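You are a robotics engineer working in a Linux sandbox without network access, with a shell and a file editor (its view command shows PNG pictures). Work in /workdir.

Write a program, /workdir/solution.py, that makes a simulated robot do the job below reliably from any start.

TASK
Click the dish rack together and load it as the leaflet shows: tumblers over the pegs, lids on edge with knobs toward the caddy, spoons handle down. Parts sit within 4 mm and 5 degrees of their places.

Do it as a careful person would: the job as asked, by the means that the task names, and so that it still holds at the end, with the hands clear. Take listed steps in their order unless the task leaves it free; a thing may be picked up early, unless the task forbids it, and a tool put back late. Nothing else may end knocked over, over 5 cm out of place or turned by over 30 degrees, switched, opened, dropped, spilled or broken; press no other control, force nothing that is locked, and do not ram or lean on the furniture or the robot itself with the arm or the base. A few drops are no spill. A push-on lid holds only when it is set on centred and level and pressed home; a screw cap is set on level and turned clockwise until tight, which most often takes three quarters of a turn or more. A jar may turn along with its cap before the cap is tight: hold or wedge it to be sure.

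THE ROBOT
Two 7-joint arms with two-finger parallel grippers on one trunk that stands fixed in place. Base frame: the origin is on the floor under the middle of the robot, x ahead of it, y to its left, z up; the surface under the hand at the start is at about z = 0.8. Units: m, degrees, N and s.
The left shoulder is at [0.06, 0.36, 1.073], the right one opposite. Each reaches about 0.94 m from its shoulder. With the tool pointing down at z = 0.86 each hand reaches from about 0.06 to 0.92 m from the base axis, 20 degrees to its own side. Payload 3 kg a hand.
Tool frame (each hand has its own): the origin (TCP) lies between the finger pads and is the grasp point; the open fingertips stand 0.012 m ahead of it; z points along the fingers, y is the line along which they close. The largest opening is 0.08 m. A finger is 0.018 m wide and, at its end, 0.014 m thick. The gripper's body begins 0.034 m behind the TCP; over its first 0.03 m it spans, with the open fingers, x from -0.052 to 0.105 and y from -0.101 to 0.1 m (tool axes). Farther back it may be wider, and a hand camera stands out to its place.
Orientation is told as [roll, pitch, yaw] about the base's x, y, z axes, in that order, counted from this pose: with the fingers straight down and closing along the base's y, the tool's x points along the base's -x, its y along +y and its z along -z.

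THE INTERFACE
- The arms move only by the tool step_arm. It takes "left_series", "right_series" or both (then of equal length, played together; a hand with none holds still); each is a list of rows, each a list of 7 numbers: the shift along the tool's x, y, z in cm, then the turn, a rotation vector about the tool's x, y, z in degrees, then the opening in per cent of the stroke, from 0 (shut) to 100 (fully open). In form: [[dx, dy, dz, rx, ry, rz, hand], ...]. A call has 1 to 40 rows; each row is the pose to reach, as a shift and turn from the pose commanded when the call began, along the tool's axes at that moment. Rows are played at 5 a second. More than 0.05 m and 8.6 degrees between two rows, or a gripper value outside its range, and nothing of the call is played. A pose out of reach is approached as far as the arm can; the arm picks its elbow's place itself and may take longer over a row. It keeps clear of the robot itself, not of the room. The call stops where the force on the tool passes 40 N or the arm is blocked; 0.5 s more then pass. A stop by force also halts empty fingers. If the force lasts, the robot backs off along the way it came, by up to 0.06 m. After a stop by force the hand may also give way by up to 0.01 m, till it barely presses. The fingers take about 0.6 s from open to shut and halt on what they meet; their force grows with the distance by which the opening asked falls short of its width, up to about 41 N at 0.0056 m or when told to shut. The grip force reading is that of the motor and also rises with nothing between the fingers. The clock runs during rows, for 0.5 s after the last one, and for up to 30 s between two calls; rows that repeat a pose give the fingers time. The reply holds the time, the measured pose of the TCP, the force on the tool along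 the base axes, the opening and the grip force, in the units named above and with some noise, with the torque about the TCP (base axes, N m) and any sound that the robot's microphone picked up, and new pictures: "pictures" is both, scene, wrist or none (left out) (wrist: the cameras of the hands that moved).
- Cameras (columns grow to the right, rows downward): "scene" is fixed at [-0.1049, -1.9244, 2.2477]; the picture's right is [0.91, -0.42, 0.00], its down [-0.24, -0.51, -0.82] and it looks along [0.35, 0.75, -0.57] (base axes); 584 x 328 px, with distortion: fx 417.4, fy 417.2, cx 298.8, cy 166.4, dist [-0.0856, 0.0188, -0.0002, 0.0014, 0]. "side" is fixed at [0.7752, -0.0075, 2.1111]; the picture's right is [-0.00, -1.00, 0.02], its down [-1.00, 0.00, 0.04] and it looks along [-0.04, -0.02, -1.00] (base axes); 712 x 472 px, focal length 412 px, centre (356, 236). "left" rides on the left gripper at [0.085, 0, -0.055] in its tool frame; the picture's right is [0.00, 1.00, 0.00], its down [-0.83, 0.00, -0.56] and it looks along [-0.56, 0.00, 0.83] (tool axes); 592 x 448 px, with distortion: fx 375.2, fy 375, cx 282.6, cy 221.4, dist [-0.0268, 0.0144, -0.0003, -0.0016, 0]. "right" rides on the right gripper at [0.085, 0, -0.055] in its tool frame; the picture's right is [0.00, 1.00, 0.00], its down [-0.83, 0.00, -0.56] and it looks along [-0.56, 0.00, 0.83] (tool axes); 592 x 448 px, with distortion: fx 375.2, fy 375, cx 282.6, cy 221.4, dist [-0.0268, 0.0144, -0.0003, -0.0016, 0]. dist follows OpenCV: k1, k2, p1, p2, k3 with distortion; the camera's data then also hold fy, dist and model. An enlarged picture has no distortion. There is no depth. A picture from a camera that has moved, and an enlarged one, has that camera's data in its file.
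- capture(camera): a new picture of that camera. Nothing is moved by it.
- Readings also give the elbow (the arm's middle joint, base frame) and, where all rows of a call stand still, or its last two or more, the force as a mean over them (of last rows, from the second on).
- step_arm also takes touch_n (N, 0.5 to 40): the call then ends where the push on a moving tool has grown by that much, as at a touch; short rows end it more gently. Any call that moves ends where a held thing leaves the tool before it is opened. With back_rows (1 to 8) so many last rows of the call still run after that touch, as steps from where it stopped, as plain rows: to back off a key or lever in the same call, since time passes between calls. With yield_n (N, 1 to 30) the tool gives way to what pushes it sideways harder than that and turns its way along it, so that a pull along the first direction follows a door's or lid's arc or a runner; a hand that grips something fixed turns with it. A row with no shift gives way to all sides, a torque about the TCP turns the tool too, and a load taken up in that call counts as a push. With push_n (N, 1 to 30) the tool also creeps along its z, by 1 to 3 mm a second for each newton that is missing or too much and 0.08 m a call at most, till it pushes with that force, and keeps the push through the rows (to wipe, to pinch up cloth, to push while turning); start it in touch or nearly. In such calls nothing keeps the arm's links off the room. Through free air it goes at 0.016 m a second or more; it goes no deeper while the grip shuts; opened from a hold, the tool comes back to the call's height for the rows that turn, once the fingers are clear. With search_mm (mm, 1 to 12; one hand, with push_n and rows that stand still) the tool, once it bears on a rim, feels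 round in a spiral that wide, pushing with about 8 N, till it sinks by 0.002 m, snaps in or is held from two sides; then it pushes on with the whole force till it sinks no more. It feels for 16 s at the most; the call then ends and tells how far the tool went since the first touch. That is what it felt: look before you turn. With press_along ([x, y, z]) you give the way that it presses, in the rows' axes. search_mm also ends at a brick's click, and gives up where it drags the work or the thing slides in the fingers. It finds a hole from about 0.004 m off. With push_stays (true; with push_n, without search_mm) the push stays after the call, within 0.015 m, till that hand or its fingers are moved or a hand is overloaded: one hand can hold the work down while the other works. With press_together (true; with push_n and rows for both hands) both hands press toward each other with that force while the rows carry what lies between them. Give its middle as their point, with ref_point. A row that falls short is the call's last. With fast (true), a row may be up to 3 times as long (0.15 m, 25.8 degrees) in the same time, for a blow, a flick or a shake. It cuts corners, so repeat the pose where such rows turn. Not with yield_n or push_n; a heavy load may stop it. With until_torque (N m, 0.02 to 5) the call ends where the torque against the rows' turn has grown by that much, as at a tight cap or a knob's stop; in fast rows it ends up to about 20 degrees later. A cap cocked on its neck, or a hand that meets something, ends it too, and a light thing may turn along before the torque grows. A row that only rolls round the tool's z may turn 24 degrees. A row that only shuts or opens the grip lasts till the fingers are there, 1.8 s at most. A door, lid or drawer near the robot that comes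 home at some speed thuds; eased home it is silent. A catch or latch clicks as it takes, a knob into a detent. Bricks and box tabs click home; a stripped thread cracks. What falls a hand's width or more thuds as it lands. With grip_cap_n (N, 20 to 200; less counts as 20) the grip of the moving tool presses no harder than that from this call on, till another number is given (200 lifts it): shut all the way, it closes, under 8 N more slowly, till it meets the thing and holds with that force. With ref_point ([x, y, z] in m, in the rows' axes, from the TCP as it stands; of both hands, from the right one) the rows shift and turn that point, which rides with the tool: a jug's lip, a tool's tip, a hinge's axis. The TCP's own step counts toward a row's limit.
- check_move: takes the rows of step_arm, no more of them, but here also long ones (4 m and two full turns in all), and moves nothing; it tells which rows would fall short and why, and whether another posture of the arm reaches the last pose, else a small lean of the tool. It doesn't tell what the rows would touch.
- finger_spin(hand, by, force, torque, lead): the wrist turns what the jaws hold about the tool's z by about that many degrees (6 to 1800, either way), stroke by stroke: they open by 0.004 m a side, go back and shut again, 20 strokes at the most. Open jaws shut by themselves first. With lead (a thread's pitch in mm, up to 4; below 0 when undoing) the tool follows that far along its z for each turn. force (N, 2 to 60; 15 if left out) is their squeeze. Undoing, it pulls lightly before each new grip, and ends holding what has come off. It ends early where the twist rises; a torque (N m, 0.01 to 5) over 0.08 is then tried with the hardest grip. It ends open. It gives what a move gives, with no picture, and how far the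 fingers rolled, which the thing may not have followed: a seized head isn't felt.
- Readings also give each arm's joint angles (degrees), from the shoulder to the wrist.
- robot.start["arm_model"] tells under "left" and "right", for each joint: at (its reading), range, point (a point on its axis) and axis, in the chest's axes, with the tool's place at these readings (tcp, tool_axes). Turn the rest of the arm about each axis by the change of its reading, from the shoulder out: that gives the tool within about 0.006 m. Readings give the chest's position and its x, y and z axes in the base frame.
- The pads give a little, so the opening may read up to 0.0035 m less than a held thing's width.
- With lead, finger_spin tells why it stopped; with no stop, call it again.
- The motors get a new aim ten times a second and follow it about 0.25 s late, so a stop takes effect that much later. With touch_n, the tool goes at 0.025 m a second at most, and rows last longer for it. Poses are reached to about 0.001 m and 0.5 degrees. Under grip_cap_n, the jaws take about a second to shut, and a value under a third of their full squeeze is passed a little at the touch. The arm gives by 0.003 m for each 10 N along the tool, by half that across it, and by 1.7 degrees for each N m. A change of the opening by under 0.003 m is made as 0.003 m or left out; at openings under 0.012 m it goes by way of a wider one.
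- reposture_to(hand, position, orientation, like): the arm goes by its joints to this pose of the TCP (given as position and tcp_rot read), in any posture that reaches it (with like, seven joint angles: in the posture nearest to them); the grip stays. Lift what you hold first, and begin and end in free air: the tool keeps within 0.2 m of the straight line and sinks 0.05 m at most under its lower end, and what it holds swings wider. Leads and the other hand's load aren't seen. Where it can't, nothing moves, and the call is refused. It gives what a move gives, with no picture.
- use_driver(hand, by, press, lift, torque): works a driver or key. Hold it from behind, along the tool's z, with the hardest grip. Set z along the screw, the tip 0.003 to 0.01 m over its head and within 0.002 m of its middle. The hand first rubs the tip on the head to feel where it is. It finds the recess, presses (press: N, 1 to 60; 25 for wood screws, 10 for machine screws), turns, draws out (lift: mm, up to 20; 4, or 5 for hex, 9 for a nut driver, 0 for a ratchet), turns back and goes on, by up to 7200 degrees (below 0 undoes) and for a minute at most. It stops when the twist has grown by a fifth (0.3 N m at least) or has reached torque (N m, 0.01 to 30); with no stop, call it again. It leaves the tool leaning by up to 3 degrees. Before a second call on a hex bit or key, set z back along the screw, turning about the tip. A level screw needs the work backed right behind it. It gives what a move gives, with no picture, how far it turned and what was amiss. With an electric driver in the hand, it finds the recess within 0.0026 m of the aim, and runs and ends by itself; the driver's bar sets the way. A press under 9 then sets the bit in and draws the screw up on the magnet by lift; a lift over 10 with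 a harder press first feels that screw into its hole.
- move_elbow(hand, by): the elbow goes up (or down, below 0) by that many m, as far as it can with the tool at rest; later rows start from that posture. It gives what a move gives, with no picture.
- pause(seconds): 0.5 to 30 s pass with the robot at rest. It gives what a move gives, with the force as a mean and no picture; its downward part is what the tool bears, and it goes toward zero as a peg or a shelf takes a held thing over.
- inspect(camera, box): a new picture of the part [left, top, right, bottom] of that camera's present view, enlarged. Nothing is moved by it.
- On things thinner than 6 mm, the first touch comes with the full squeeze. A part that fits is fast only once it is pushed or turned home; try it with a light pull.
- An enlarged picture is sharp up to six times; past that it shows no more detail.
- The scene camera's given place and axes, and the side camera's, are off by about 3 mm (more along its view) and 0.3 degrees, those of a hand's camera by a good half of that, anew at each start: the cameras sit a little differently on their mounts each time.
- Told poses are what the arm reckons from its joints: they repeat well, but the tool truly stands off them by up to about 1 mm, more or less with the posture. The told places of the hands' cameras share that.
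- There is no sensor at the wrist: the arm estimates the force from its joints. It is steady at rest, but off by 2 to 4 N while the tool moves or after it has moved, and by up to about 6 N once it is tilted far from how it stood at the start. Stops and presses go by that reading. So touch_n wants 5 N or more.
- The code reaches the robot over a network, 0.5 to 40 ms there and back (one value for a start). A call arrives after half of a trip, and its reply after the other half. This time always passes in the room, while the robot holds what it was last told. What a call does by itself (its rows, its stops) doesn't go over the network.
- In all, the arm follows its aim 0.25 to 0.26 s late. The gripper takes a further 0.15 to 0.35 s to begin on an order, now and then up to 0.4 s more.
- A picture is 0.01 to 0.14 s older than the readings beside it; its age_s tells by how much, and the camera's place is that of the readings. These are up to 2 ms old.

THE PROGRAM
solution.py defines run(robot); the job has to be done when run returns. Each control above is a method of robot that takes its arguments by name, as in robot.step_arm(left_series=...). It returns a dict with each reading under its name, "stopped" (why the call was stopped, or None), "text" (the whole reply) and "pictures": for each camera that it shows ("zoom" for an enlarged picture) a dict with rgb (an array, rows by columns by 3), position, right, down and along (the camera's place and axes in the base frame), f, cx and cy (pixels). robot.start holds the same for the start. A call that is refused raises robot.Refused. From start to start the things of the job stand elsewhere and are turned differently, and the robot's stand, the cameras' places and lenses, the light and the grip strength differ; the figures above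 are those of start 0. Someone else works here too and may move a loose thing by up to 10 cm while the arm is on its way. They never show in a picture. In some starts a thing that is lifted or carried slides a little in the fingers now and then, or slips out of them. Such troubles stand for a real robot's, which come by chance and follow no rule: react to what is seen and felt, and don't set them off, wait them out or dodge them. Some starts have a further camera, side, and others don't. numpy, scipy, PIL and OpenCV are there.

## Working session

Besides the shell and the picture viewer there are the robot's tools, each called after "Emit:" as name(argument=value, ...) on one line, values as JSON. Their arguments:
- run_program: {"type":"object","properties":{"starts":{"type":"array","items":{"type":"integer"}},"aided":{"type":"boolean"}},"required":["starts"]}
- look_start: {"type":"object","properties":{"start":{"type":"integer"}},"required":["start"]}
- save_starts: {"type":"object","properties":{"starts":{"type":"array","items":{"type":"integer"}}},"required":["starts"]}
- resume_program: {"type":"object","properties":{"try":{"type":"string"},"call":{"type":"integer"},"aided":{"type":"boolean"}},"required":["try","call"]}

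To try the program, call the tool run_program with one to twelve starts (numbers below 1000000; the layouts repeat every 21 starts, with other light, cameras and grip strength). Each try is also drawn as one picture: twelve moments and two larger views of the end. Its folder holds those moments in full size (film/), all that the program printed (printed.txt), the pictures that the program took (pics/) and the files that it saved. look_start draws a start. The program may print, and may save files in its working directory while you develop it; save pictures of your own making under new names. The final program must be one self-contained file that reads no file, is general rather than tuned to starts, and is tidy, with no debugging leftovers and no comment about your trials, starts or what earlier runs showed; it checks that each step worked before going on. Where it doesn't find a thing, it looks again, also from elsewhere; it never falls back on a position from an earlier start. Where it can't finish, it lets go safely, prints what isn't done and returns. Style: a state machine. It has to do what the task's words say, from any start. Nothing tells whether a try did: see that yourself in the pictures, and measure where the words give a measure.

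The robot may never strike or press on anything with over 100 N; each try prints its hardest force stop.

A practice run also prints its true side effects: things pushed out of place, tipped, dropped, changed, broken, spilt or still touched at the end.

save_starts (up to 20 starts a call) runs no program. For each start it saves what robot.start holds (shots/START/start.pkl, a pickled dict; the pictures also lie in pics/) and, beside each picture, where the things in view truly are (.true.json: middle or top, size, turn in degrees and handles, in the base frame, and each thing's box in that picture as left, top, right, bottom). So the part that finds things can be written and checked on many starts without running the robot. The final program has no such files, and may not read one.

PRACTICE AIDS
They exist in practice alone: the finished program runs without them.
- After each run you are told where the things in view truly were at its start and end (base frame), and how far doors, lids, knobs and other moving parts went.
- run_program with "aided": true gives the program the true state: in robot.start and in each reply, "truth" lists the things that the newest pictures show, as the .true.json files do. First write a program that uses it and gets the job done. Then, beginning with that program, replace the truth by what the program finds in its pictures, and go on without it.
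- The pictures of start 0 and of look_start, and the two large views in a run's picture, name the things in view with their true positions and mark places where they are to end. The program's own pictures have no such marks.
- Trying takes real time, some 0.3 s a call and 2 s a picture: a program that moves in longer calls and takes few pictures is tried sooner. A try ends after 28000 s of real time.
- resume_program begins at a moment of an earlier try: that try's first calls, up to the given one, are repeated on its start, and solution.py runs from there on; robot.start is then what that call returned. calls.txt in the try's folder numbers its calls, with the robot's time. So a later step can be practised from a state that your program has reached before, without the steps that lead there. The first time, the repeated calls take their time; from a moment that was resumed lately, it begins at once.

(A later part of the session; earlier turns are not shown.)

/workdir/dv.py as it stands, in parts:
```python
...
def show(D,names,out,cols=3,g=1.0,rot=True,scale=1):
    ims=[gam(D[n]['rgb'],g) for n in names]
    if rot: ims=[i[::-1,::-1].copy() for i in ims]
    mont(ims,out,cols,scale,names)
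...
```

View /workdir/runs/009_start3/film.png

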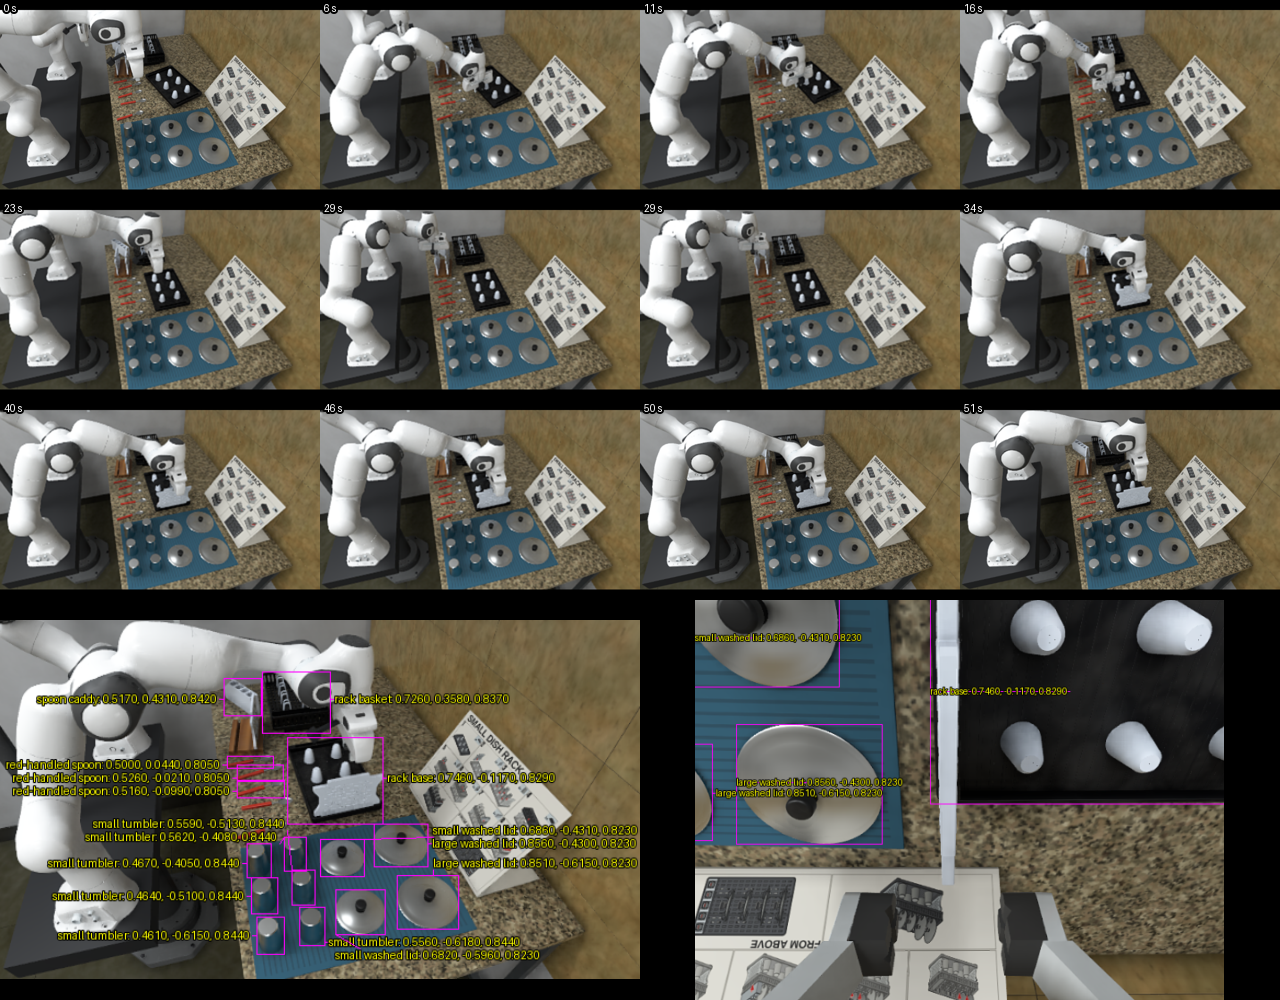

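```bash
cd /workdir && ls runs/009_start3/pics runs/009_start3 start0/pics && cat dv.py cal.py summ.py mont.py && python3 summ.py | head -80
```

```text
runs/009_start3:
calls.txt
film
film.png
pics
printed.txt
solution.py

runs/009_start3/pics:
000_left.json
000_left.png
000_right.json
000_right.png
000_scene.json
000_scene.png
000_side.json
000_side.png
010_side.json
010_side.png
011_right.json
011_right.png
012_side.json
012_side.png
017_side.json
017_side.png
021_right.json
021_right.png
029_right.json
029_right.png
047_right.json
047_right.png
047_scene.json
047_scene.png
048_right.json
048_right.png

start0/pics:
000_left.json
000_left.png
000_right.json
000_right.png
000_scene.json
000_scene.png
000_side.json
000_side.png
import pickle,sys,numpy as np,cv2
from mont import mont
def gam(im,g=0.6): return (255*(im/255.)**g).astype(np.uint8)
def show(D,names,out,cols=3,g=1.0,rot=True,scale=1):
    ims=[gam(D[n]['rgb'],g) for n in names]
    if rot: ims=[i[::-1,::-1].copy() for i in ims]
    mont(ims,out,cols,scale,names)
def proj(p,P):
    d=np.asarray(P,float)-p['position']; z=d@p['along']; x=d@p['right']/z; y=d@p['down']/z
    if 'dist' in p:
        k1,k2,p1,p2,k3=p['dist']; r=x*x+y*y; k=1+k1*r+k2*r*r
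        x,y=x*k+2*p1*x*y+p2*(r+2*x*x), y*k+p1*(r+2*y*y)+2*p2*x*y
    return np.stack([p['cx']+p['f']*x,p['cy']+p.get('fy',p['f'])*y],-1)
def ortho(p,o,u,v,ur,vr,res=0.00025,g=1.0,grid=0.01):
    """plane through o with axes u (right), v (up)"""
    a=np.arange(ur[0],ur[1],res); b=np.arange(vr[1],vr[0],-res)
    A,B=np.meshgrid(a,b); P=np.asarray(o)+A[...,None]*np.asarray(u)+B[...,None]*np.asarray(v)
    uv=proj(p,P).astype(np.float32)-0.5
    im=gam(cv2.remap(p['rgb'],uv[...,0],uv[...,1],cv2.INTER_CUBIC),g)
    if grid:
        ov=im.copy()
        for t in np.arange(np.ceil(ur[0]/grid),ur[1]/grid):
            x=int(round((t*grid-ur[0])/res)); cv2.line(ov,(x,0),(x,len(b)),(0,255,0),1)
        for t in np.arange(np.ceil(vr[0]/grid),vr[1]/grid):
            y=int(round((vr[1]-t*grid)/res)); cv2.line(ov,(0,y),(len(a),y),(0,255,0),1)
        im=cv2.addWeighted(im,0.8,ov,0.2,0)
        for t in np.arange(np.ceil(ur[0]/grid),ur[1]/grid):
            x=int(round((t*grid-ur[0])/res)); cv2.putText(im,str(int(round(t*grid*1000))),(x-10,len(b)-4),0,0.33,(255,255,0))
        for t in np.arange(np.ceil(vr[0]/grid),vr[1]/grid):
            y=int(round((vr[1]-t*grid)/res)); cv2.putText(im,str(int(round(t*grid*1000))),(1,y+3),0,0.33,(255,255,0))
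    return im
from dv import *
from scipy.optimize import least_squares
from scipy.spatial.transform import Rotation as Rot
def Rc(p): return np.stack([p['right'],p['down'],p['along']],1)
def rays(p,uv):
    K=np.array([[p['f'],0,p['cx']],[0,p.get('fy',p['f']),p['cy']],[0,0,1]])
    n=cv2.undistortPoints(np.asarray(uv,float).reshape(-1,1,2),K,np.array(p.get('dist',np.zeros(5)),float)).reshape(-1,2)
    return np.c_[n,np.ones(len(n))]
def fix(p,x):
    q=dict(p); R=Rc(p); q['position']=p['position']+R@x[:3]; R=R@Rot.from_rotvec(x[3:6]).as_matrix()
    q['right'],q['down'],q['along']=R.T; return q
def hit(p,r,z):
    d=r@Rc(p).T; t=(z-p['position'][2])/d[:,2]; return p['position']+d*t[:,None]
def feats(p):
    # features in an ortho view of the table
    res=0.001; 
    a=np.arange(0.38,1.25,res); b=np.arange(-0.8,0.7,res); A,B=np.meshgrid(a,b,indexing='ij')
    P=np.stack([A,B,np.full_like(A,0.8)],-1); d=P-p['position']; 
    uv=proj(p,P).astype(np.float32); H,W=p['rgb'].shape[:2]
    ok=(d@p['along']>0.7*np.linalg.norm(d,axis=-1))&(uv[...,0]>3)&(uv[...,0]<W-3)&(uv[...,1]>3)&(uv[...,1]<H-3)&(np.linalg.norm(d,axis=-1)<0.65)
    g=cv2.remap(cv2.cvtColor(p['rgb'],cv2.COLOR_RGB2GRAY),uv[...,0],uv[...,1],cv2.INTER_CUBIC)
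    return g,ok
def match(p,q,fp,fq):
    g,o=fp;h,k=fq; m=cv2.erode((o&k).astype(np.uint8),np.ones((41,41)))
    out=[]
    for i in range(30,g.shape[0]-30,25):
        for j in range(30,g.shape[1]-30,25):
            if not m[i,j]: continue
            t=g[i-15:i+16,j-15:j+16]; s=h[i-23:i+24,j-23:j+24]
            r=cv2.matchTemplate(s,t,cv2.TM_CCOEFF_NORMED); _,mx,_,(x,y)=cv2.minMaxLoc(r)
            if mx<0.8 or not(0<x<16 and 0<y<16): continue
            if min(2*mx-r[y,x-1]-r[y,x+1],2*mx-r[y-1,x]-r[y+1,x])<0.04: continue
            dx=0.5*(r[y,x+1]-r[y,x-1])/(2*mx-r[y,x-1]-r[y,x+1]); dy=0.5*(r[y+1,x]-r[y-1,x])/(2*mx-r[y-1,x]-r[y+1,x])
            out.append([0.38+i*.001,-0.8+j*.001,0.38+(i+y-8+dy)*.001,-0.8+(j+x-8+dx)*.001])
    return np.array(out).reshape(-1,4)
def calib(pics):
    F=[feats(p) for p in pics]; M=[]
    for i in range(len(pics)):
        for j in range(i):
            m=match(pics[i],pics[j],F[i],F[j])
            if len(m)>=8:
                ra=(np.c_[m[:,:2],np.full(len(m),0.8)]-pics[i]['position'])@Rc(pics[i]); rb=(np.c_[m[:,2:],np.full(len(m),0.8)]-pics[j]['position'])@Rc(pics[j])
                M.append((i,j,ra,rb))
    def res(x): return np.concatenate([(hit(fix(pics[i],x),ra,0.8+x[6])-hit(fix(pics[j],x),rb,0.8+x[6]))[:,:2].ravel()*1000 for i,j,ra,rb in M])
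    r0=res(np.zeros(7)); s=least_squares(res,np.zeros(7),loss='soft_l1',f_scale=0.3,x_scale=0.001)
    print('pairs',[(i,j,len(a)) for i,j,a,b in M],'rms',np.median(abs(r0)),np.median(abs(s.fun)),'x',np.round(s.x[:3]*1000,2),np.round(np.degrees(s.x[3:6]),3),'dz',s.x[6]*1000)
    for i,j,ra,rb in M:
        print(i,j,np.round(np.median((hit(fix(pics[i],s.x),ra,0.8+s.x[6])-hit(fix(pics[j],s.x),rb,0.8+s.x[6]))[:,:2],0)*1000,2),end='; ')
    print()
    return s.x
if __name__=='__main__':
    D=pickle.load(open('runs/006_start3/D.pkl','rb'))
    Rn=['lidA','tumA','tumB','spoonA','spoonB','baseA','baseB','baseC','baseD']; Ln=['basA','basB','basC','basD','cadA','cadB','panA','panB']
    xr=calib([D[n] for n in Rn]); xl=calib([D[n] for n in Ln])
    E={k:fix(p,xl if k.split('_')[0] in Ln else xr) for k,p in D.items()}
    pickle.dump(E,open('E3.pkl','wb'))
import json,glob,pickle
for s in list(range(23))+[42]:
    th={}
    for f in glob.glob(f'shots/{s}/pics/*.true.json'):
        for t in json.load(open(f))['things']:
            th[(t['name'],tuple(t['centre']))]=t
    d=pickle.load(open(f'shots/{s}/start.pkl','rb'))
    print('== start',s,list(d['pictures']),d['left_position'],d['right_position'],d['chest position'])
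    names=sorted(set(k[0] for k in th))
    for n in names:
        ts=[t for k,t in th.items() if k[0]==n]
        print('  ',n,ts[0]['size'],' '.join('(%.3f,%.3f,%.3f|%d,%d)'%(*t['centre'],t['yaw'],t['tilt']) for t in ts))
import sys
from PIL import Image, ImageDraw
def mont(files,out,cols=2,scale=1.0,labels=None):
    ims=[Image.open(f).convert('RGB') if isinstance(f,str) else Image.fromarray(f) for f in files]
    ims=[i.resize((int(i.width*scale),int(i.height*scale)),Image.LANCZOS) for i in ims]
    w=max(i.width for i in ims);h=max(i.height for i in ims)
    rows=(len(ims)+cols-1)//cols
    M=Image.new('RGB',(w*cols,h*rows))
    for k,i in enumerate(ims):
        M.paste(i,((k%cols)*w,(k//cols)*h))
        l=labels[k] if labels else (files[k][-28:] if isinstance(files[k],str) else str(k))
        ImageDraw.Draw(M).text(((k%cols)*w+3,(k//cols)*h+3),str(l),fill=(255,255,0))
    M.save(out)
if __name__=='__main__':
    mont(sys.argv[4:],sys.argv[1],int(sys.argv[2]),float(sys.argv[3]))
== start 0 ['scene', 'right', 'left', 'side'] [0.6676, 0.1566, 1.142] [0.4805, -0.2479, 1.0864] [-0.0001, 0.0001, 1.073]
   large washed lid [0.15, 0.15, 0.038] (0.858,-0.404,0.823|-93,0) (0.850,-0.589,0.823|-93,0)
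   rack base [0.22, 0.36, 0.059] (0.881,-0.001,0.829|-80,0)
   rack basket [0.22, 0.36, 0.075] (0.877,0.356,0.837|-93,0)
   red-handled spoon [0.031, 0.01, 0.158] (0.528,0.023,0.805|96,90) (0.484,-0.047,0.805|91,90) (0.545,-0.102,0.805|94,90)
   small tumbler [0.058, 0.058, 0.08] (0.469,-0.372,0.844|-93,180) (0.465,-0.477,0.844|-93,180) (0.460,-0.582,0.844|-93,180) (0.564,-0.376,0.844|-93,180) (0.560,-0.481,0.844|-93,180) (0.555,-0.586,0.844|-93,180)
   small washed lid [0.12, 0.12, 0.038] (0.691,-0.432,0.823|-83,0) (0.686,-0.594,0.823|11,0)
   spoon caddy [0.205, 0.037, 0.085] (0.500,0.463,0.842|51,0)
== start 1 ['scene', 'right', 'left', 'side'] [0.5007, 0.1465, 1.0712] [0.4686, -0.2417, 1.1102] [0.0, -0.0001, 1.073]
   large washed lid [0.15, 0.15, 0.038] (0.859,-0.438,0.823|-91,0) (0.857,-0.623,0.823|-91,0)
   rack base [0.22, 0.36, 0.059] (0.874,-0.021,0.829|-97,0)
   rack basket [0.22, 0.36, 0.075] (0.831,0.325,0.837|-174,0)
   red-handled spoon [0.031, 0.01, 0.158] (0.518,0.041,0.805|89,90) (0.540,-0.039,0.805|82,90) (0.500,-0.111,0.805|95,90)
   small tumbler [0.058, 0.058, 0.08] (0.469,-0.418,0.844|-91,180) (0.468,-0.523,0.844|-91,180) (0.467,-0.628,0.844|-91,180) (0.564,-0.419,0.844|-91,180) (0.563,-0.524,0.844|-91,180) (0.562,-0.629,0.844|-91,180)
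   small washed lid [0.12, 0.12, 0.038] (0.692,-0.324,0.822|110,3) (0.687,-0.606,0.823|-91,0)
   spoon caddy [0.205, 0.037, 0.085] (0.572,0.456,0.842|-94,0)
== start 2 ['scene', 'right', 'left', 'side'] [0.6263, 0.1695, 1.1116] [0.5089, -0.3472, 1.1444] [-0.0001, -0.0, 1.0731]
   large washed lid [0.15, 0.15, 0.038] (0.849,-0.391,0.823|-91,0) (0.846,-0.576,0.823|-91,0)
   rack base [0.22, 0.36, 0.059] (0.745,-0.072,0.829|171,0)
   rack basket [0.22, 0.36, 0.075] (0.904,0.353,0.837|-160,0)
   red-handled spoon [0.031, 0.01, 0.158] (0.486,0.096,0.805|83,90) (0.512,0.024,0.805|95,90) (0.512,-0.044,0.805|89,90)
   small tumbler [0.058, 0.058, 0.08] (0.460,-0.369,0.844|-91,180) (0.458,-0.474,0.844|-91,180) (0.456,-0.579,0.844|-91,180) (0.555,-0.371,0.844|-91,180) (0.553,-0.476,0.844|-91,180) (0.551,-0.581,0.844|-91,180)
   small washed lid [0.12, 0.12, 0.038] (0.679,-0.393,0.823|-91,0) (0.684,-0.633,0.823|10,0)
   spoon caddy [0.205, 0.037, 0.085] (0.606,0.473,0.842|0,0)
== start 3 ['scene', 'right', 'left', 'side'] [0.3329, 0.0444, 1.1412] [0.5468, -0.3432, 1.1557] [0.0, -0.0001, 1.0732]
   large washed lid [0.15, 0.15, 0.038] (0.856,-0.430,0.823|-91,0) (0.851,-0.615,0.823|-91,0)
   rack base [0.22, 0.36, 0.059] (0.797,-0.098,0.829|-163,0)
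   rack basket [0.22, 0.36, 0.075] (0.726,0.358,0.837|177,0)
   red-handled spoon [0.031, 0.01, 0.158] (0.500,0.044,0.805|92,90) (0.526,-0.021,0.805|100,90) (0.516,-0.099,0.805|99,90)
   small tumbler [0.058, 0.058, 0.08] (0.467,-0.405,0.844|-91,180) (0.464,-0.510,0.844|-91,180) (0.461,-0.615,0.844|-91,180) (0.562,-0.408,0.844|-91,180) (0.559,-0.513,0.844|-91,180) (0.556,-0.618,0.844|-91,180)
   small washed lid [0.12, 0.12, 0.038] (0.686,-0.431,0.823|-91,0) (0.682,-0.596,0.823|-91,0)
   spoon caddy [0.205, 0.037, 0.085] (0.517,0.431,0.842|-63,0)
== start 4 ['scene', 'right', 'left', 'side'] [0.4055, 0.0643, 1.0836] [0.4272, -0.388, 1.1375] [0.0001, 0.0, 1.0732]
   large washed lid [0.15, 0.15, 0.038] (0.867,-0.480,0.823|-89,0) (0.872,-0.665,0.823|-89,0)
   rack base [0.22, 0.36, 0.059] (0.736,-0.169,0.829|-175,0)
   rack basket [0.22, 0.36, 0.075] (0.919,0.285,0.837|-25,0)
   red-handled spoon [0.031, 0.01, 0.158] (0.496,-0.016,0.805|103,90) (0.507,-0.089,0.805|91,90) (0.499,-0.152,0.805|83,90)
   small tumbler [0.058, 0.058, 0.08] (0.477,-0.473,0.844|-89,180) (0.480,-0.578,0.844|-89,180) (0.482,-0.683,0.844|-89,180) (0.572,-0.471,0.844|-89,180) (0.575,-0.576,0.844|-89,180) (0.577,-0.681,0.844|-89,180)
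   small washed lid [0.12, 0.12, 0.038] (0.698,-0.489,0.823|-89,0) (0.712,-0.685,0.823|84,0)
   spoon caddy [0.205, 0.037, 0.085] (0.537,0.394,0.842|-158,0)
== start 5 ['scene', 'right', 'left', 'side'] [0.6558, 0.2071, 1.0989] [0.575, -0.3843, 1.0767] [-0.0, -0.0, 1.0732]
   large washed lid [0.15, 0.15, 0.038] (0.848,-0.325,0.822|7,3) (0.867,-0.663,0.823|-171,0)
   rack base [0.22, 0.36, 0.059] (0.813,-0.056,0.829|-79,0)
   rack basket [0.22, 0.36, 0.075] (0.944,0.342,0.837|-57,0)
   red-handled spoon [0.031, 0.01, 0.158] (0.495,0.025,0.805|98,90) (0.520,-0.048,0.805|94,90) (0.507,-0.115,0.805|88,90)
   small tumbler [0.058, 0.058, 0.08] (0.463,-0.438,0.844|-87,180) (0.468,-0.543,0.844|-87,180) (0.473,-0.648,0.844|-87,180) (0.557,-0.433,0.844|-87,180) (0.563,-0.538,0.844|-87,180) (0.568,-0.643,0.844|-87,180)
   small washed lid [0.12, 0.12, 0.038] (0.683,-0.447,0.823|-87,0) (0.675,-0.626,0.823|-175,0)
   spoon caddy [0.205, 0.037, 0.085] (0.494,0.451,0.842|52,0)
== start 6 ['scene', 'right', 'left', 'side'] [0.5134, 0.108, 1.067] [0.5525, -0.4171, 1.0938] [-0.0001, -0.0002, 1.073]
   large washed lid [0.15, 0.15, 0.038] (0.846,-0.497,0.823|-91,0) (0.856,-0.678,0.823|84,0)
   rack base [0.22, 0.36, 0.059] (0.884,-0.117,0.829|109,0)
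   rack basket [0.22, 0.36, 0.075] (0.906,0.239,0.837|75,0)
   red-handled spoon [0.031, 0.01, 0.158] (0.538,-0.071,0.805|94,90) (0.547,-0.143,0.805|85,90) (0.509,-0.210,0.805|89,90)
   small tumbler [0.058, 0.058, 0.08] (0.457,-0.474,0.844|-91,180) (0.455,-0.579,0.844|-91,180) (0.452,-0.684,0.844|-91,180) (0.552,-0.476,0.844|-91,180) (0.550,-0.581,0.844|-91,180) (0.547,-0.686,0.844|-91,180)
   small washed lid [0.12, 0.12, 0.038] (0.676,-0.499,0.823|-91,0) (0.656,-0.693,0.823|-94,0)
   spoon caddy [0.205, 0.037, 0.085] (0.527,0.317,0.842|164,0)
== start 7 ['scene', 'right', 'left', 'side'] [0.6468, 0.1586, 1.1018] [0.5633, -0.4058, 1.1248] [0.0, 0.0001, 1.073]
   large washed lid [0.15, 0.15, 0.038] (0.860,-0.415,0.823|-88,0) (0.867,-0.600,0.823|-88,0)
   rack base [0.22, 0.36, 0.059] (0.881,-0.051,0.829|87,0)
   rack basket [0.22, 0.36, 0.075] (0.844,0.265,0.837|104,0)
   red-handled spoon [0.031, 0.01, 0.158] (0.512,0.030,0.805|90,90) (0.520,-0.027,0.805|84,90) (0.543,-0.098,0.805|100,90)
   small tumbler [0.058, 0.058, 0.08] (0.469,-0.415,0.844|-88,180) (0.473,-0.520,0.844|-88,180) (0.477,-0.625,0.844|-88,180) (0.564,-0.411,0.844|-88,180) (0.568,-0.516,0.844|-88,180) (0.572,-0.621,0.844|-88,180)
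   small washed lid [0.12, 0.12, 0.038] (0.690,-0.427,0.823|-88,0) (0.696,-0.592,0.823|-88,0)
   spoon caddy [0.205, 0.037, 0.085] (0.506,0.419,0.842|-63,0)
== start 8 ['scene', 'right', 'left', 'side'] [0.6263, 0.1753, 1.0878] [0.4966, -0.3945, 1.1506] [0.0001, 0.0, 1.073]
   large washed lid [0.15, 0.15, 0.038] (0.855,-0.404,0.823|-92,0) (0.850,-0.589,0.823|-92,0)
   rack base [0.22, 0.36, 0.059] (0.726,-0.098,0.829|-180,0)
   rack basket [0.22, 0.36, 0.075] (0.814,0.363,0.837|162,0)
   red-handled spoon [0.031, 0.01, 0.158] (0.509,0.036,0.805|82,90) (0.509,-0.032,0.805|94,90) (0.504,-0.105,0.805|93,90)
   small tumbler [0.058, 0.058, 0.08] (0.466,-0.378,0.844|-92,180) (0.463,-0.483,0.844|-92,180) (0.460,-0.588,0.844|-92,180) (0.561,-0.380,0.844|-92,180) (0.558,-0.485,0.844|-92,180) (0.555,-0.590,0.844|-92,180)
   small washed lid [0.12, 0.12, 0.038] (0.697,-0.370,0.823|-7,0) (0.680,-0.569,0.823|-92,0)
   spoon caddy [0.205, 0.037, 0.085] (0.565,0.466,0.842|-66,0)
== start 9 ['scene', 'right', 'left', 'side'] [0.533, 0.1357, 1.125] [0.4707, -0.2329, 1.1006] [0.0003, 0.0001, 1.073]
   large washed lid [0.15, 0.15, 0.038] (0.862,-0.407,0.823|-88,0) (0.869,-0.666,0.823|-179,0)
   rack base [0.22, 0.36, 0.059] (0.801,-0.079,0.829|174,0)
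   rack basket [0.22, 0.36, 0.075] (0.890,0.345,0.837|-179,0)
   red-handled spoon [0.031, 0.01, 0.158] (0.562,0.023,0.805|82,90) (0.520,-0.039,0.805|88,90) (0.491,-0.099,0.805|86,90)
   small tumbler [0.058, 0.058, 0.08] (0.472,-0.402,0.844|-88,180) (0.474,-0.507,0.844|-88,180) (0.477,-0.612,0.844|-88,180) (0.567,-0.400,0.844|-88,180) (0.569,-0.505,0.844|-88,180) (0.572,-0.610,0.844|-88,180)
   small washed lid [0.12, 0.12, 0.038] (0.692,-0.381,0.823|-178,0) (0.696,-0.581,0.823|-88,0)
   spoon caddy [0.205, 0.037, 0.085] (0.593,0.481,0.842|-138,0)Exception ignored on flushing sys.stdout:
BrokenPipeError: [Errno 32] Broken pipe
```

```bash
cd /workdir && ls v && python3 mont.py v/s0.png 2 1 start0/pics/000_scene.png start0/pics/000_side.png start0/pics/000_left.png start0/pics/000_right.png; python3 -c "
import pickle
D=pickle.load(open('E3.pkl','rb')); print({k:v['rgb'].shape for k,v in D.items()})"
```

```text
a.png
b.png
c.png
d.png
{'leaf0': (450, 592, 3), 'leaf1': (450, 592, 3), 'leaf2': (450, 592, 3), 'leaf3': (450, 592, 3), 'leaf4': (450, 592, 3), 'lidA': (448, 592, 3), 'lidA_0': (450, 592, 3), 'lidB': (448, 592, 3), 'lidB_0': (450, 592, 3), 'lidB_1': (450, 592, 3), 'lidB_2': (450, 592, 3), 'tumA': (448, 592, 3), 'tumA_0': (450, 592, 3), 'tumB': (448, 592, 3), 'tumB_0': (450, 592, 3), 'spoonA': (448, 592, 3), 'spoonA_0': (450, 592, 3), 'spoonB': (448, 592, 3), 'spoonB_0': (450, 592, 3), 'baseA': (448, 592, 3), 'baseA_0': (450, 592, 3), 'baseA_1': (450, 592, 3), 'baseA_2': (450, 592, 3), 'baseB': (448, 592, 3), 'baseB_0': (450, 592, 3), 'baseB_1': (450, 592, 3), 'baseB_2': (450, 592, 3), 'baseC': (448, 592, 3), 'baseC_0': (450, 592, 3), 'baseC_1': (450, 592, 3), 'baseD': (448, 592, 3), 'baseD_0': (450, 592, 3), 'basA': (448, 592, 3), 'basA_0': (450, 592, 3), 'basA_1':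 (450, 592, 3), 'basA_2': (450, 592, 3), 'basB': (448, 592, 3), 'basB_0': (450, 592, 3), 'basC': (448, 592, 3), 'basC_0': (450, 592, 3), 'basC_1': (450, 592, 3), 'basC_2': (450, 592, 3), 'basD': (448, 592, 3), 'basD_0': (450, 592, 3), 'cadA': (448, 592, 3), 'cadA_0': (450, 592, 3), 'cadA_1': (450, 592, 3), 'cadB': (448, 592, 3), 'cadB_0': (450, 592, 3), 'panA': (448, 592, 3), 'panA_0': (450, 592, 3), 'panB': (448, 592, 3), 'panB_0': (450, 592, 3)}
```

View /workdir/v/s0.png

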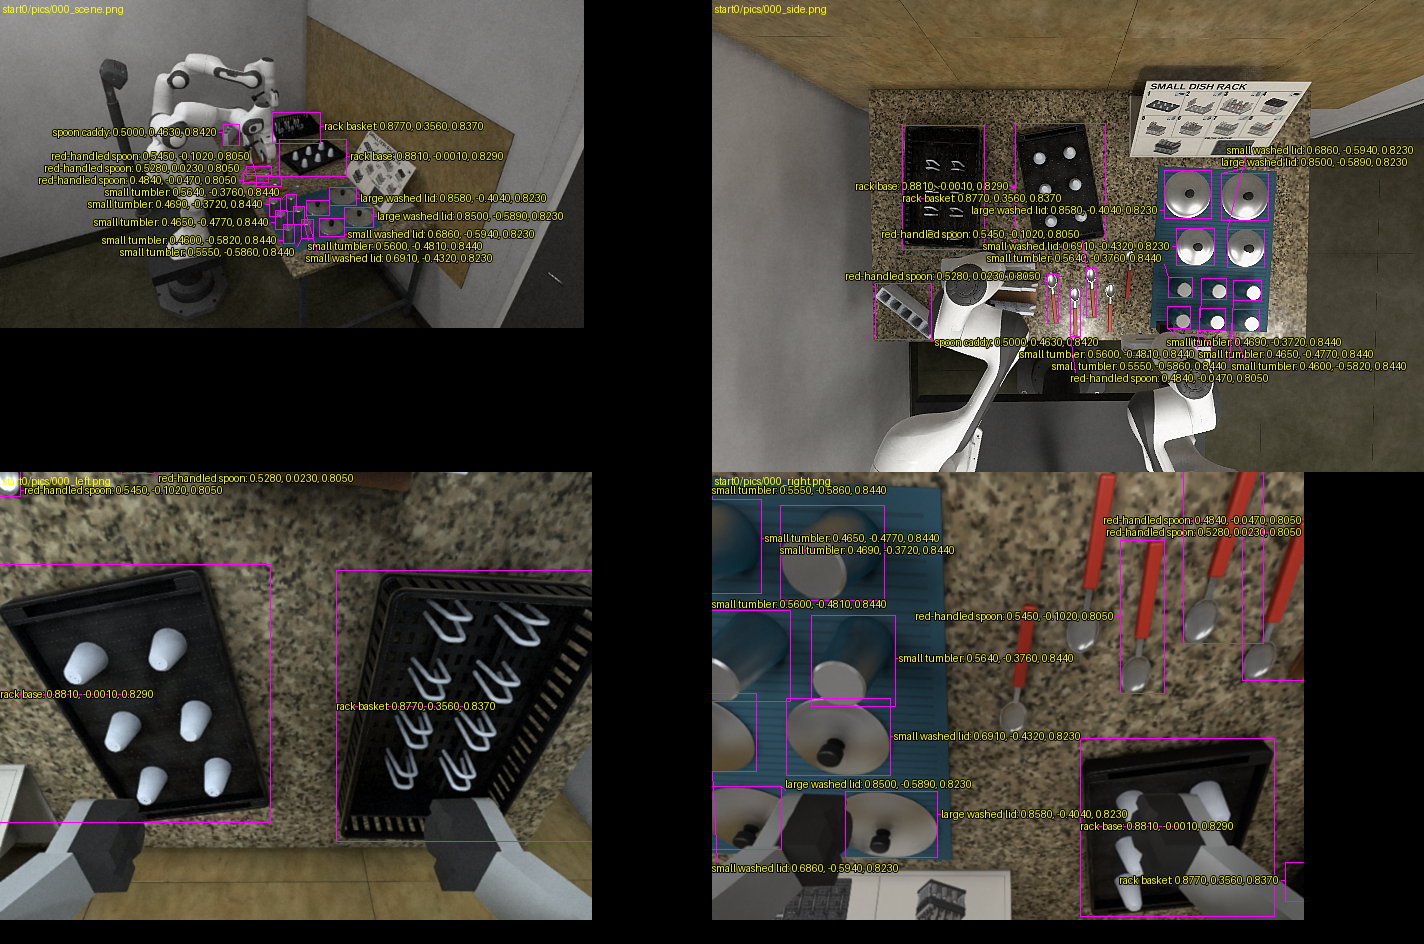

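```bash
cd /workdir && python3 -c "
from dv import *
D=pickle.load(open('E3.pkl','rb'))
show(D,['leaf0','leaf1','leaf2','leaf3','leaf4','basA'],'v/a.png',3,g=0.8)
show(D,['basA_0','basA_1','basA_2','basB_0','basC_0','basC_1','basC_2','basD_0','basC'],'v/b.png',3,g=0.55)
"
```

```text
(no output)
```

View /workdir/v/a.png

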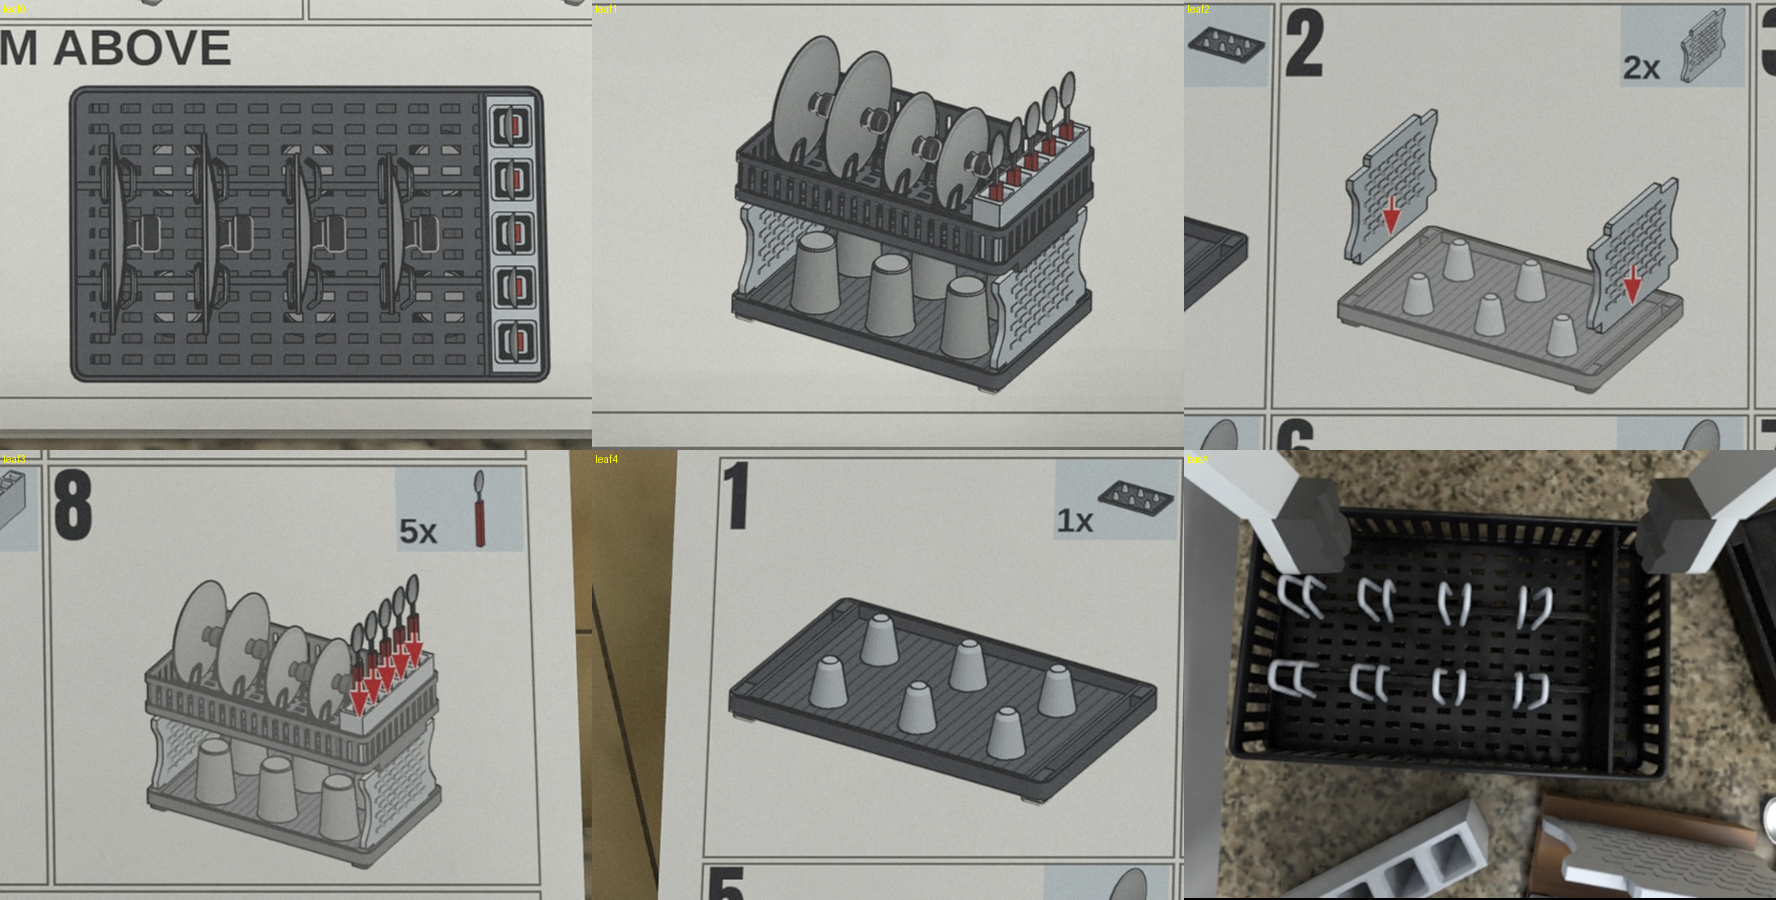

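View /workdir/v/b.png

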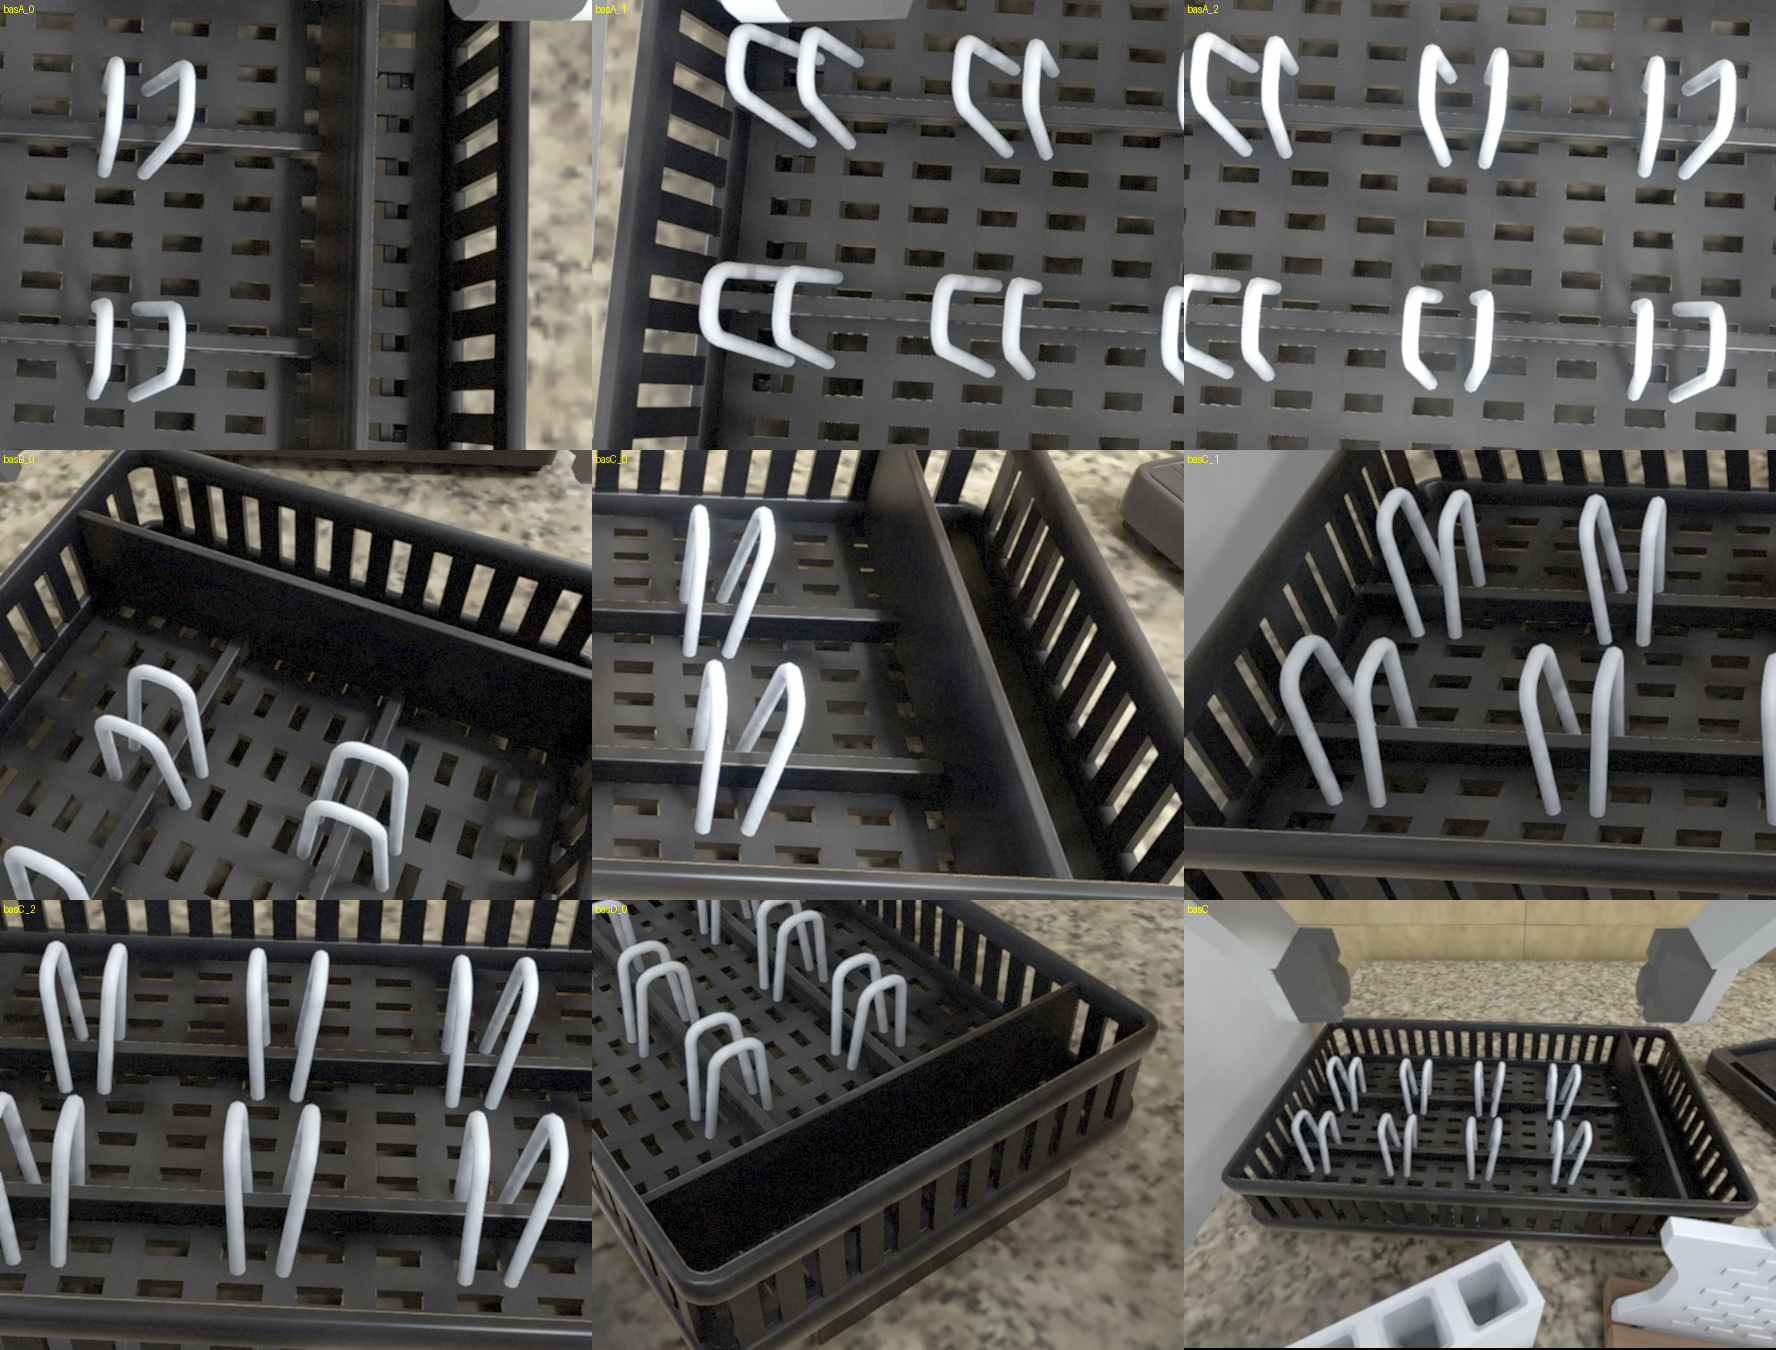

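```bash
cd /workdir && python3 -c "
import pickle,numpy as np
d=pickle.load(open('shots/3/start.pkl','rb'))
print([k for k in d])
m=d['arm_model']['right']
for k,v in m.items(): print(k,np.round(np.array(v),4).tolist() if k!='note' else v)
print(d['text'][:1500])
"; python3 mont.py v/a.png 4 0.65 $(for s in 1 2 4 5 6 9 10 12 14 16 18 20; do ls shots/$s/pics/*side.png | head -1; done)
```

```text
['stopped', 'text', 'time_s', 'left_position', 'left_tcp_rot', 'left_force', 'left_torque', 'left_grip_width', 'left_grasp_force', 'left_joint angles', 'left_elbow', 'right_position', 'right_tcp_rot', 'right_force', 'right_torque', 'right_grip_width', 'right_grasp_force', 'right_joint angles', 'right_elbow', 'chest position', 'chest axes', 'pictures', 'arm_model']
at [2.58, -13.29, -0.52, 120.79, -0.26, 72.43, 2.02]
range [[-164.0, 164.0], [-99.0, 99.0], [-164.0, 164.0], [6.0, 174.0], [-164.0, 164.0], [-33.0, 179.0], [-209.0, 119.0]]
point [[0.06, -0.36, 0.0], [0.06, -0.36, 0.0], [-0.0125, -0.3633, 0.3075], [0.0677, -0.3604, 0.3265], [0.4585, -0.3462, 0.2897], [0.4585, -0.3462, 0.2897], [0.5465, -0.3431, 0.1828]]
axis [[0.0, 0.0, 1.0], [-0.045, 0.999, 0.0], [-0.2296, -0.0104, 0.9732], [-0.0362, 0.9993, 0.0021], [0.9531, 0.0352, -0.3007], [-0.0376, 0.9993, -0.0022], [0.0013, -0.0022, -1.0]]Traceback (most recent call last):
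    return bound(*args, **kwds)
numpy._core._exceptions._UFuncOutputCastingError: Cannot cast ufunc 'multiply' output from dtype('float64') to dtype('bool') with casting rule 'same_kind'

During handling of the above exception, another exception occurred:

Traceback (most recent call last):
  File "<string>", line 6, in <module>
    for k,v in m.items(): print(k,np.round(np.array(v),4).tolist() if k!='note' else v)
                                  ~~~~~~~~^^^^^^^^^^^^^^^
numpy._core._exceptions._UFuncOutputCastingError: Cannot cast ufunc 'multiply' output from dtype('float64') to dtype('bool') with casting rule 'same_kind'
```

View /workdir/v/a.png

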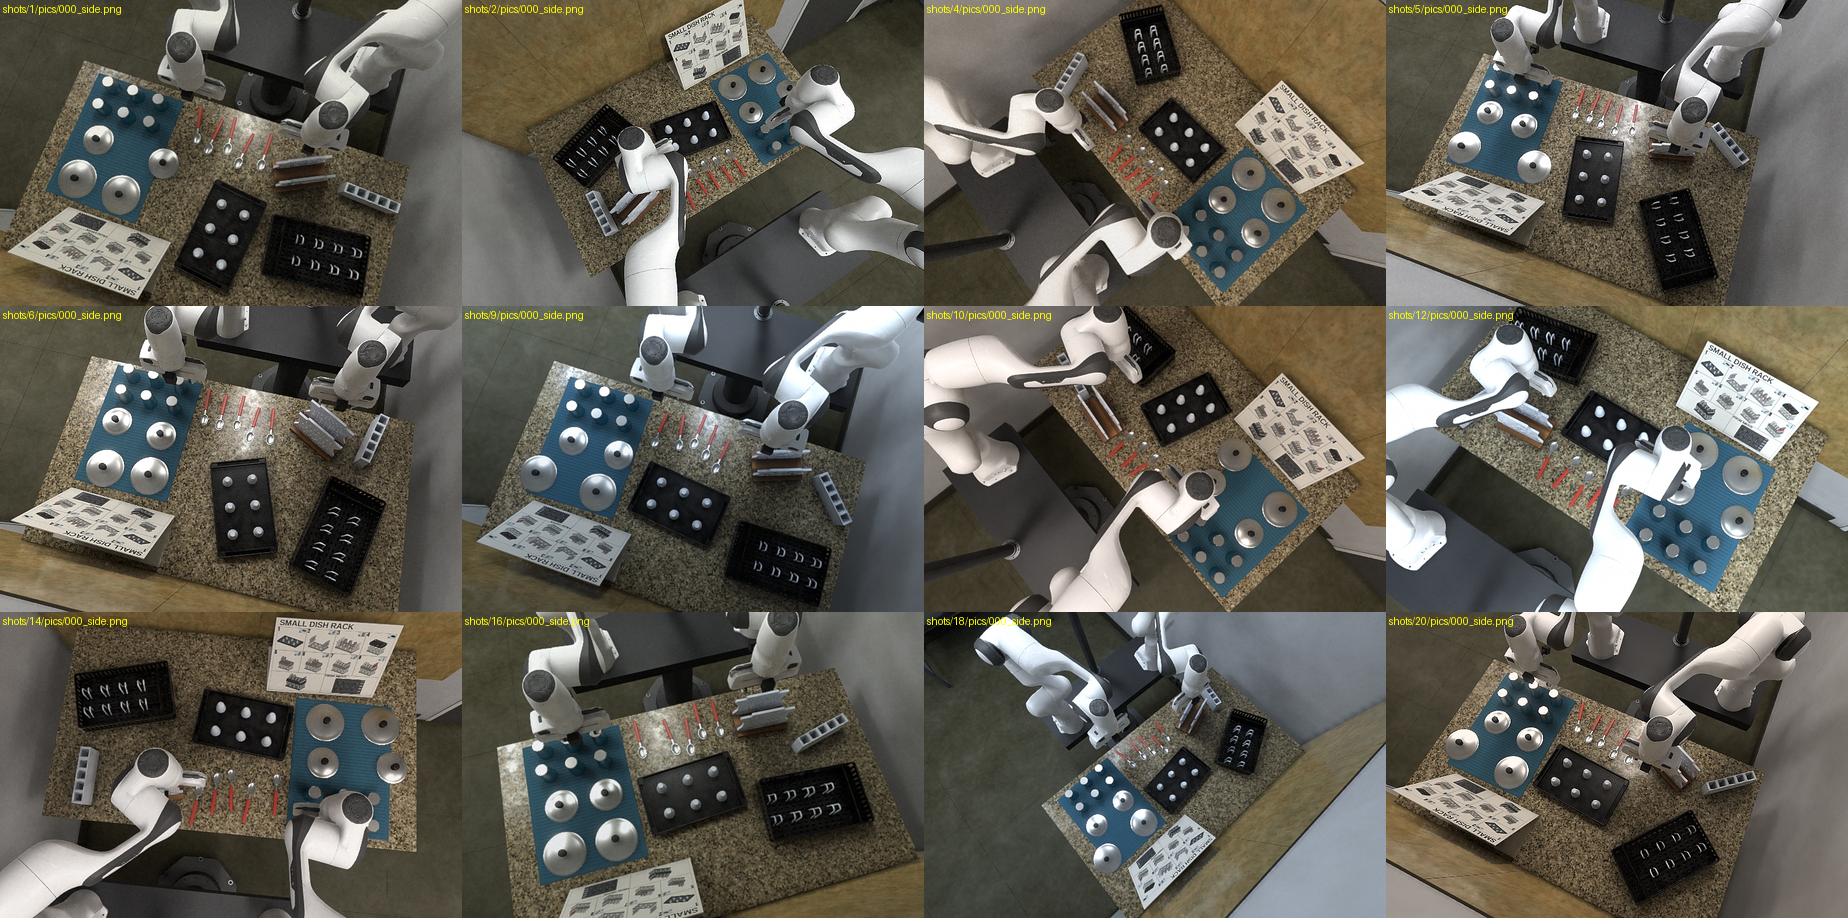

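```bash
cd /workdir && python3 -c "
from dv import *
D=pickle.load(open('E3.pkl','rb'))
show(D,['panA','panA_0','panB_0','cadA_0','cadA_1','cadB_0','spoonA_0','spoonB_0','lidB_0','lidB_1','baseB_0','baseC_0'],'v/a.png',4,g=0.7,scale=0.8)
"; python3 mont.py v/b.png 2 1 runs/009_start3/pics/047_right.png runs/009_start3/pics/029_right.png
```

```text
(no output)
```

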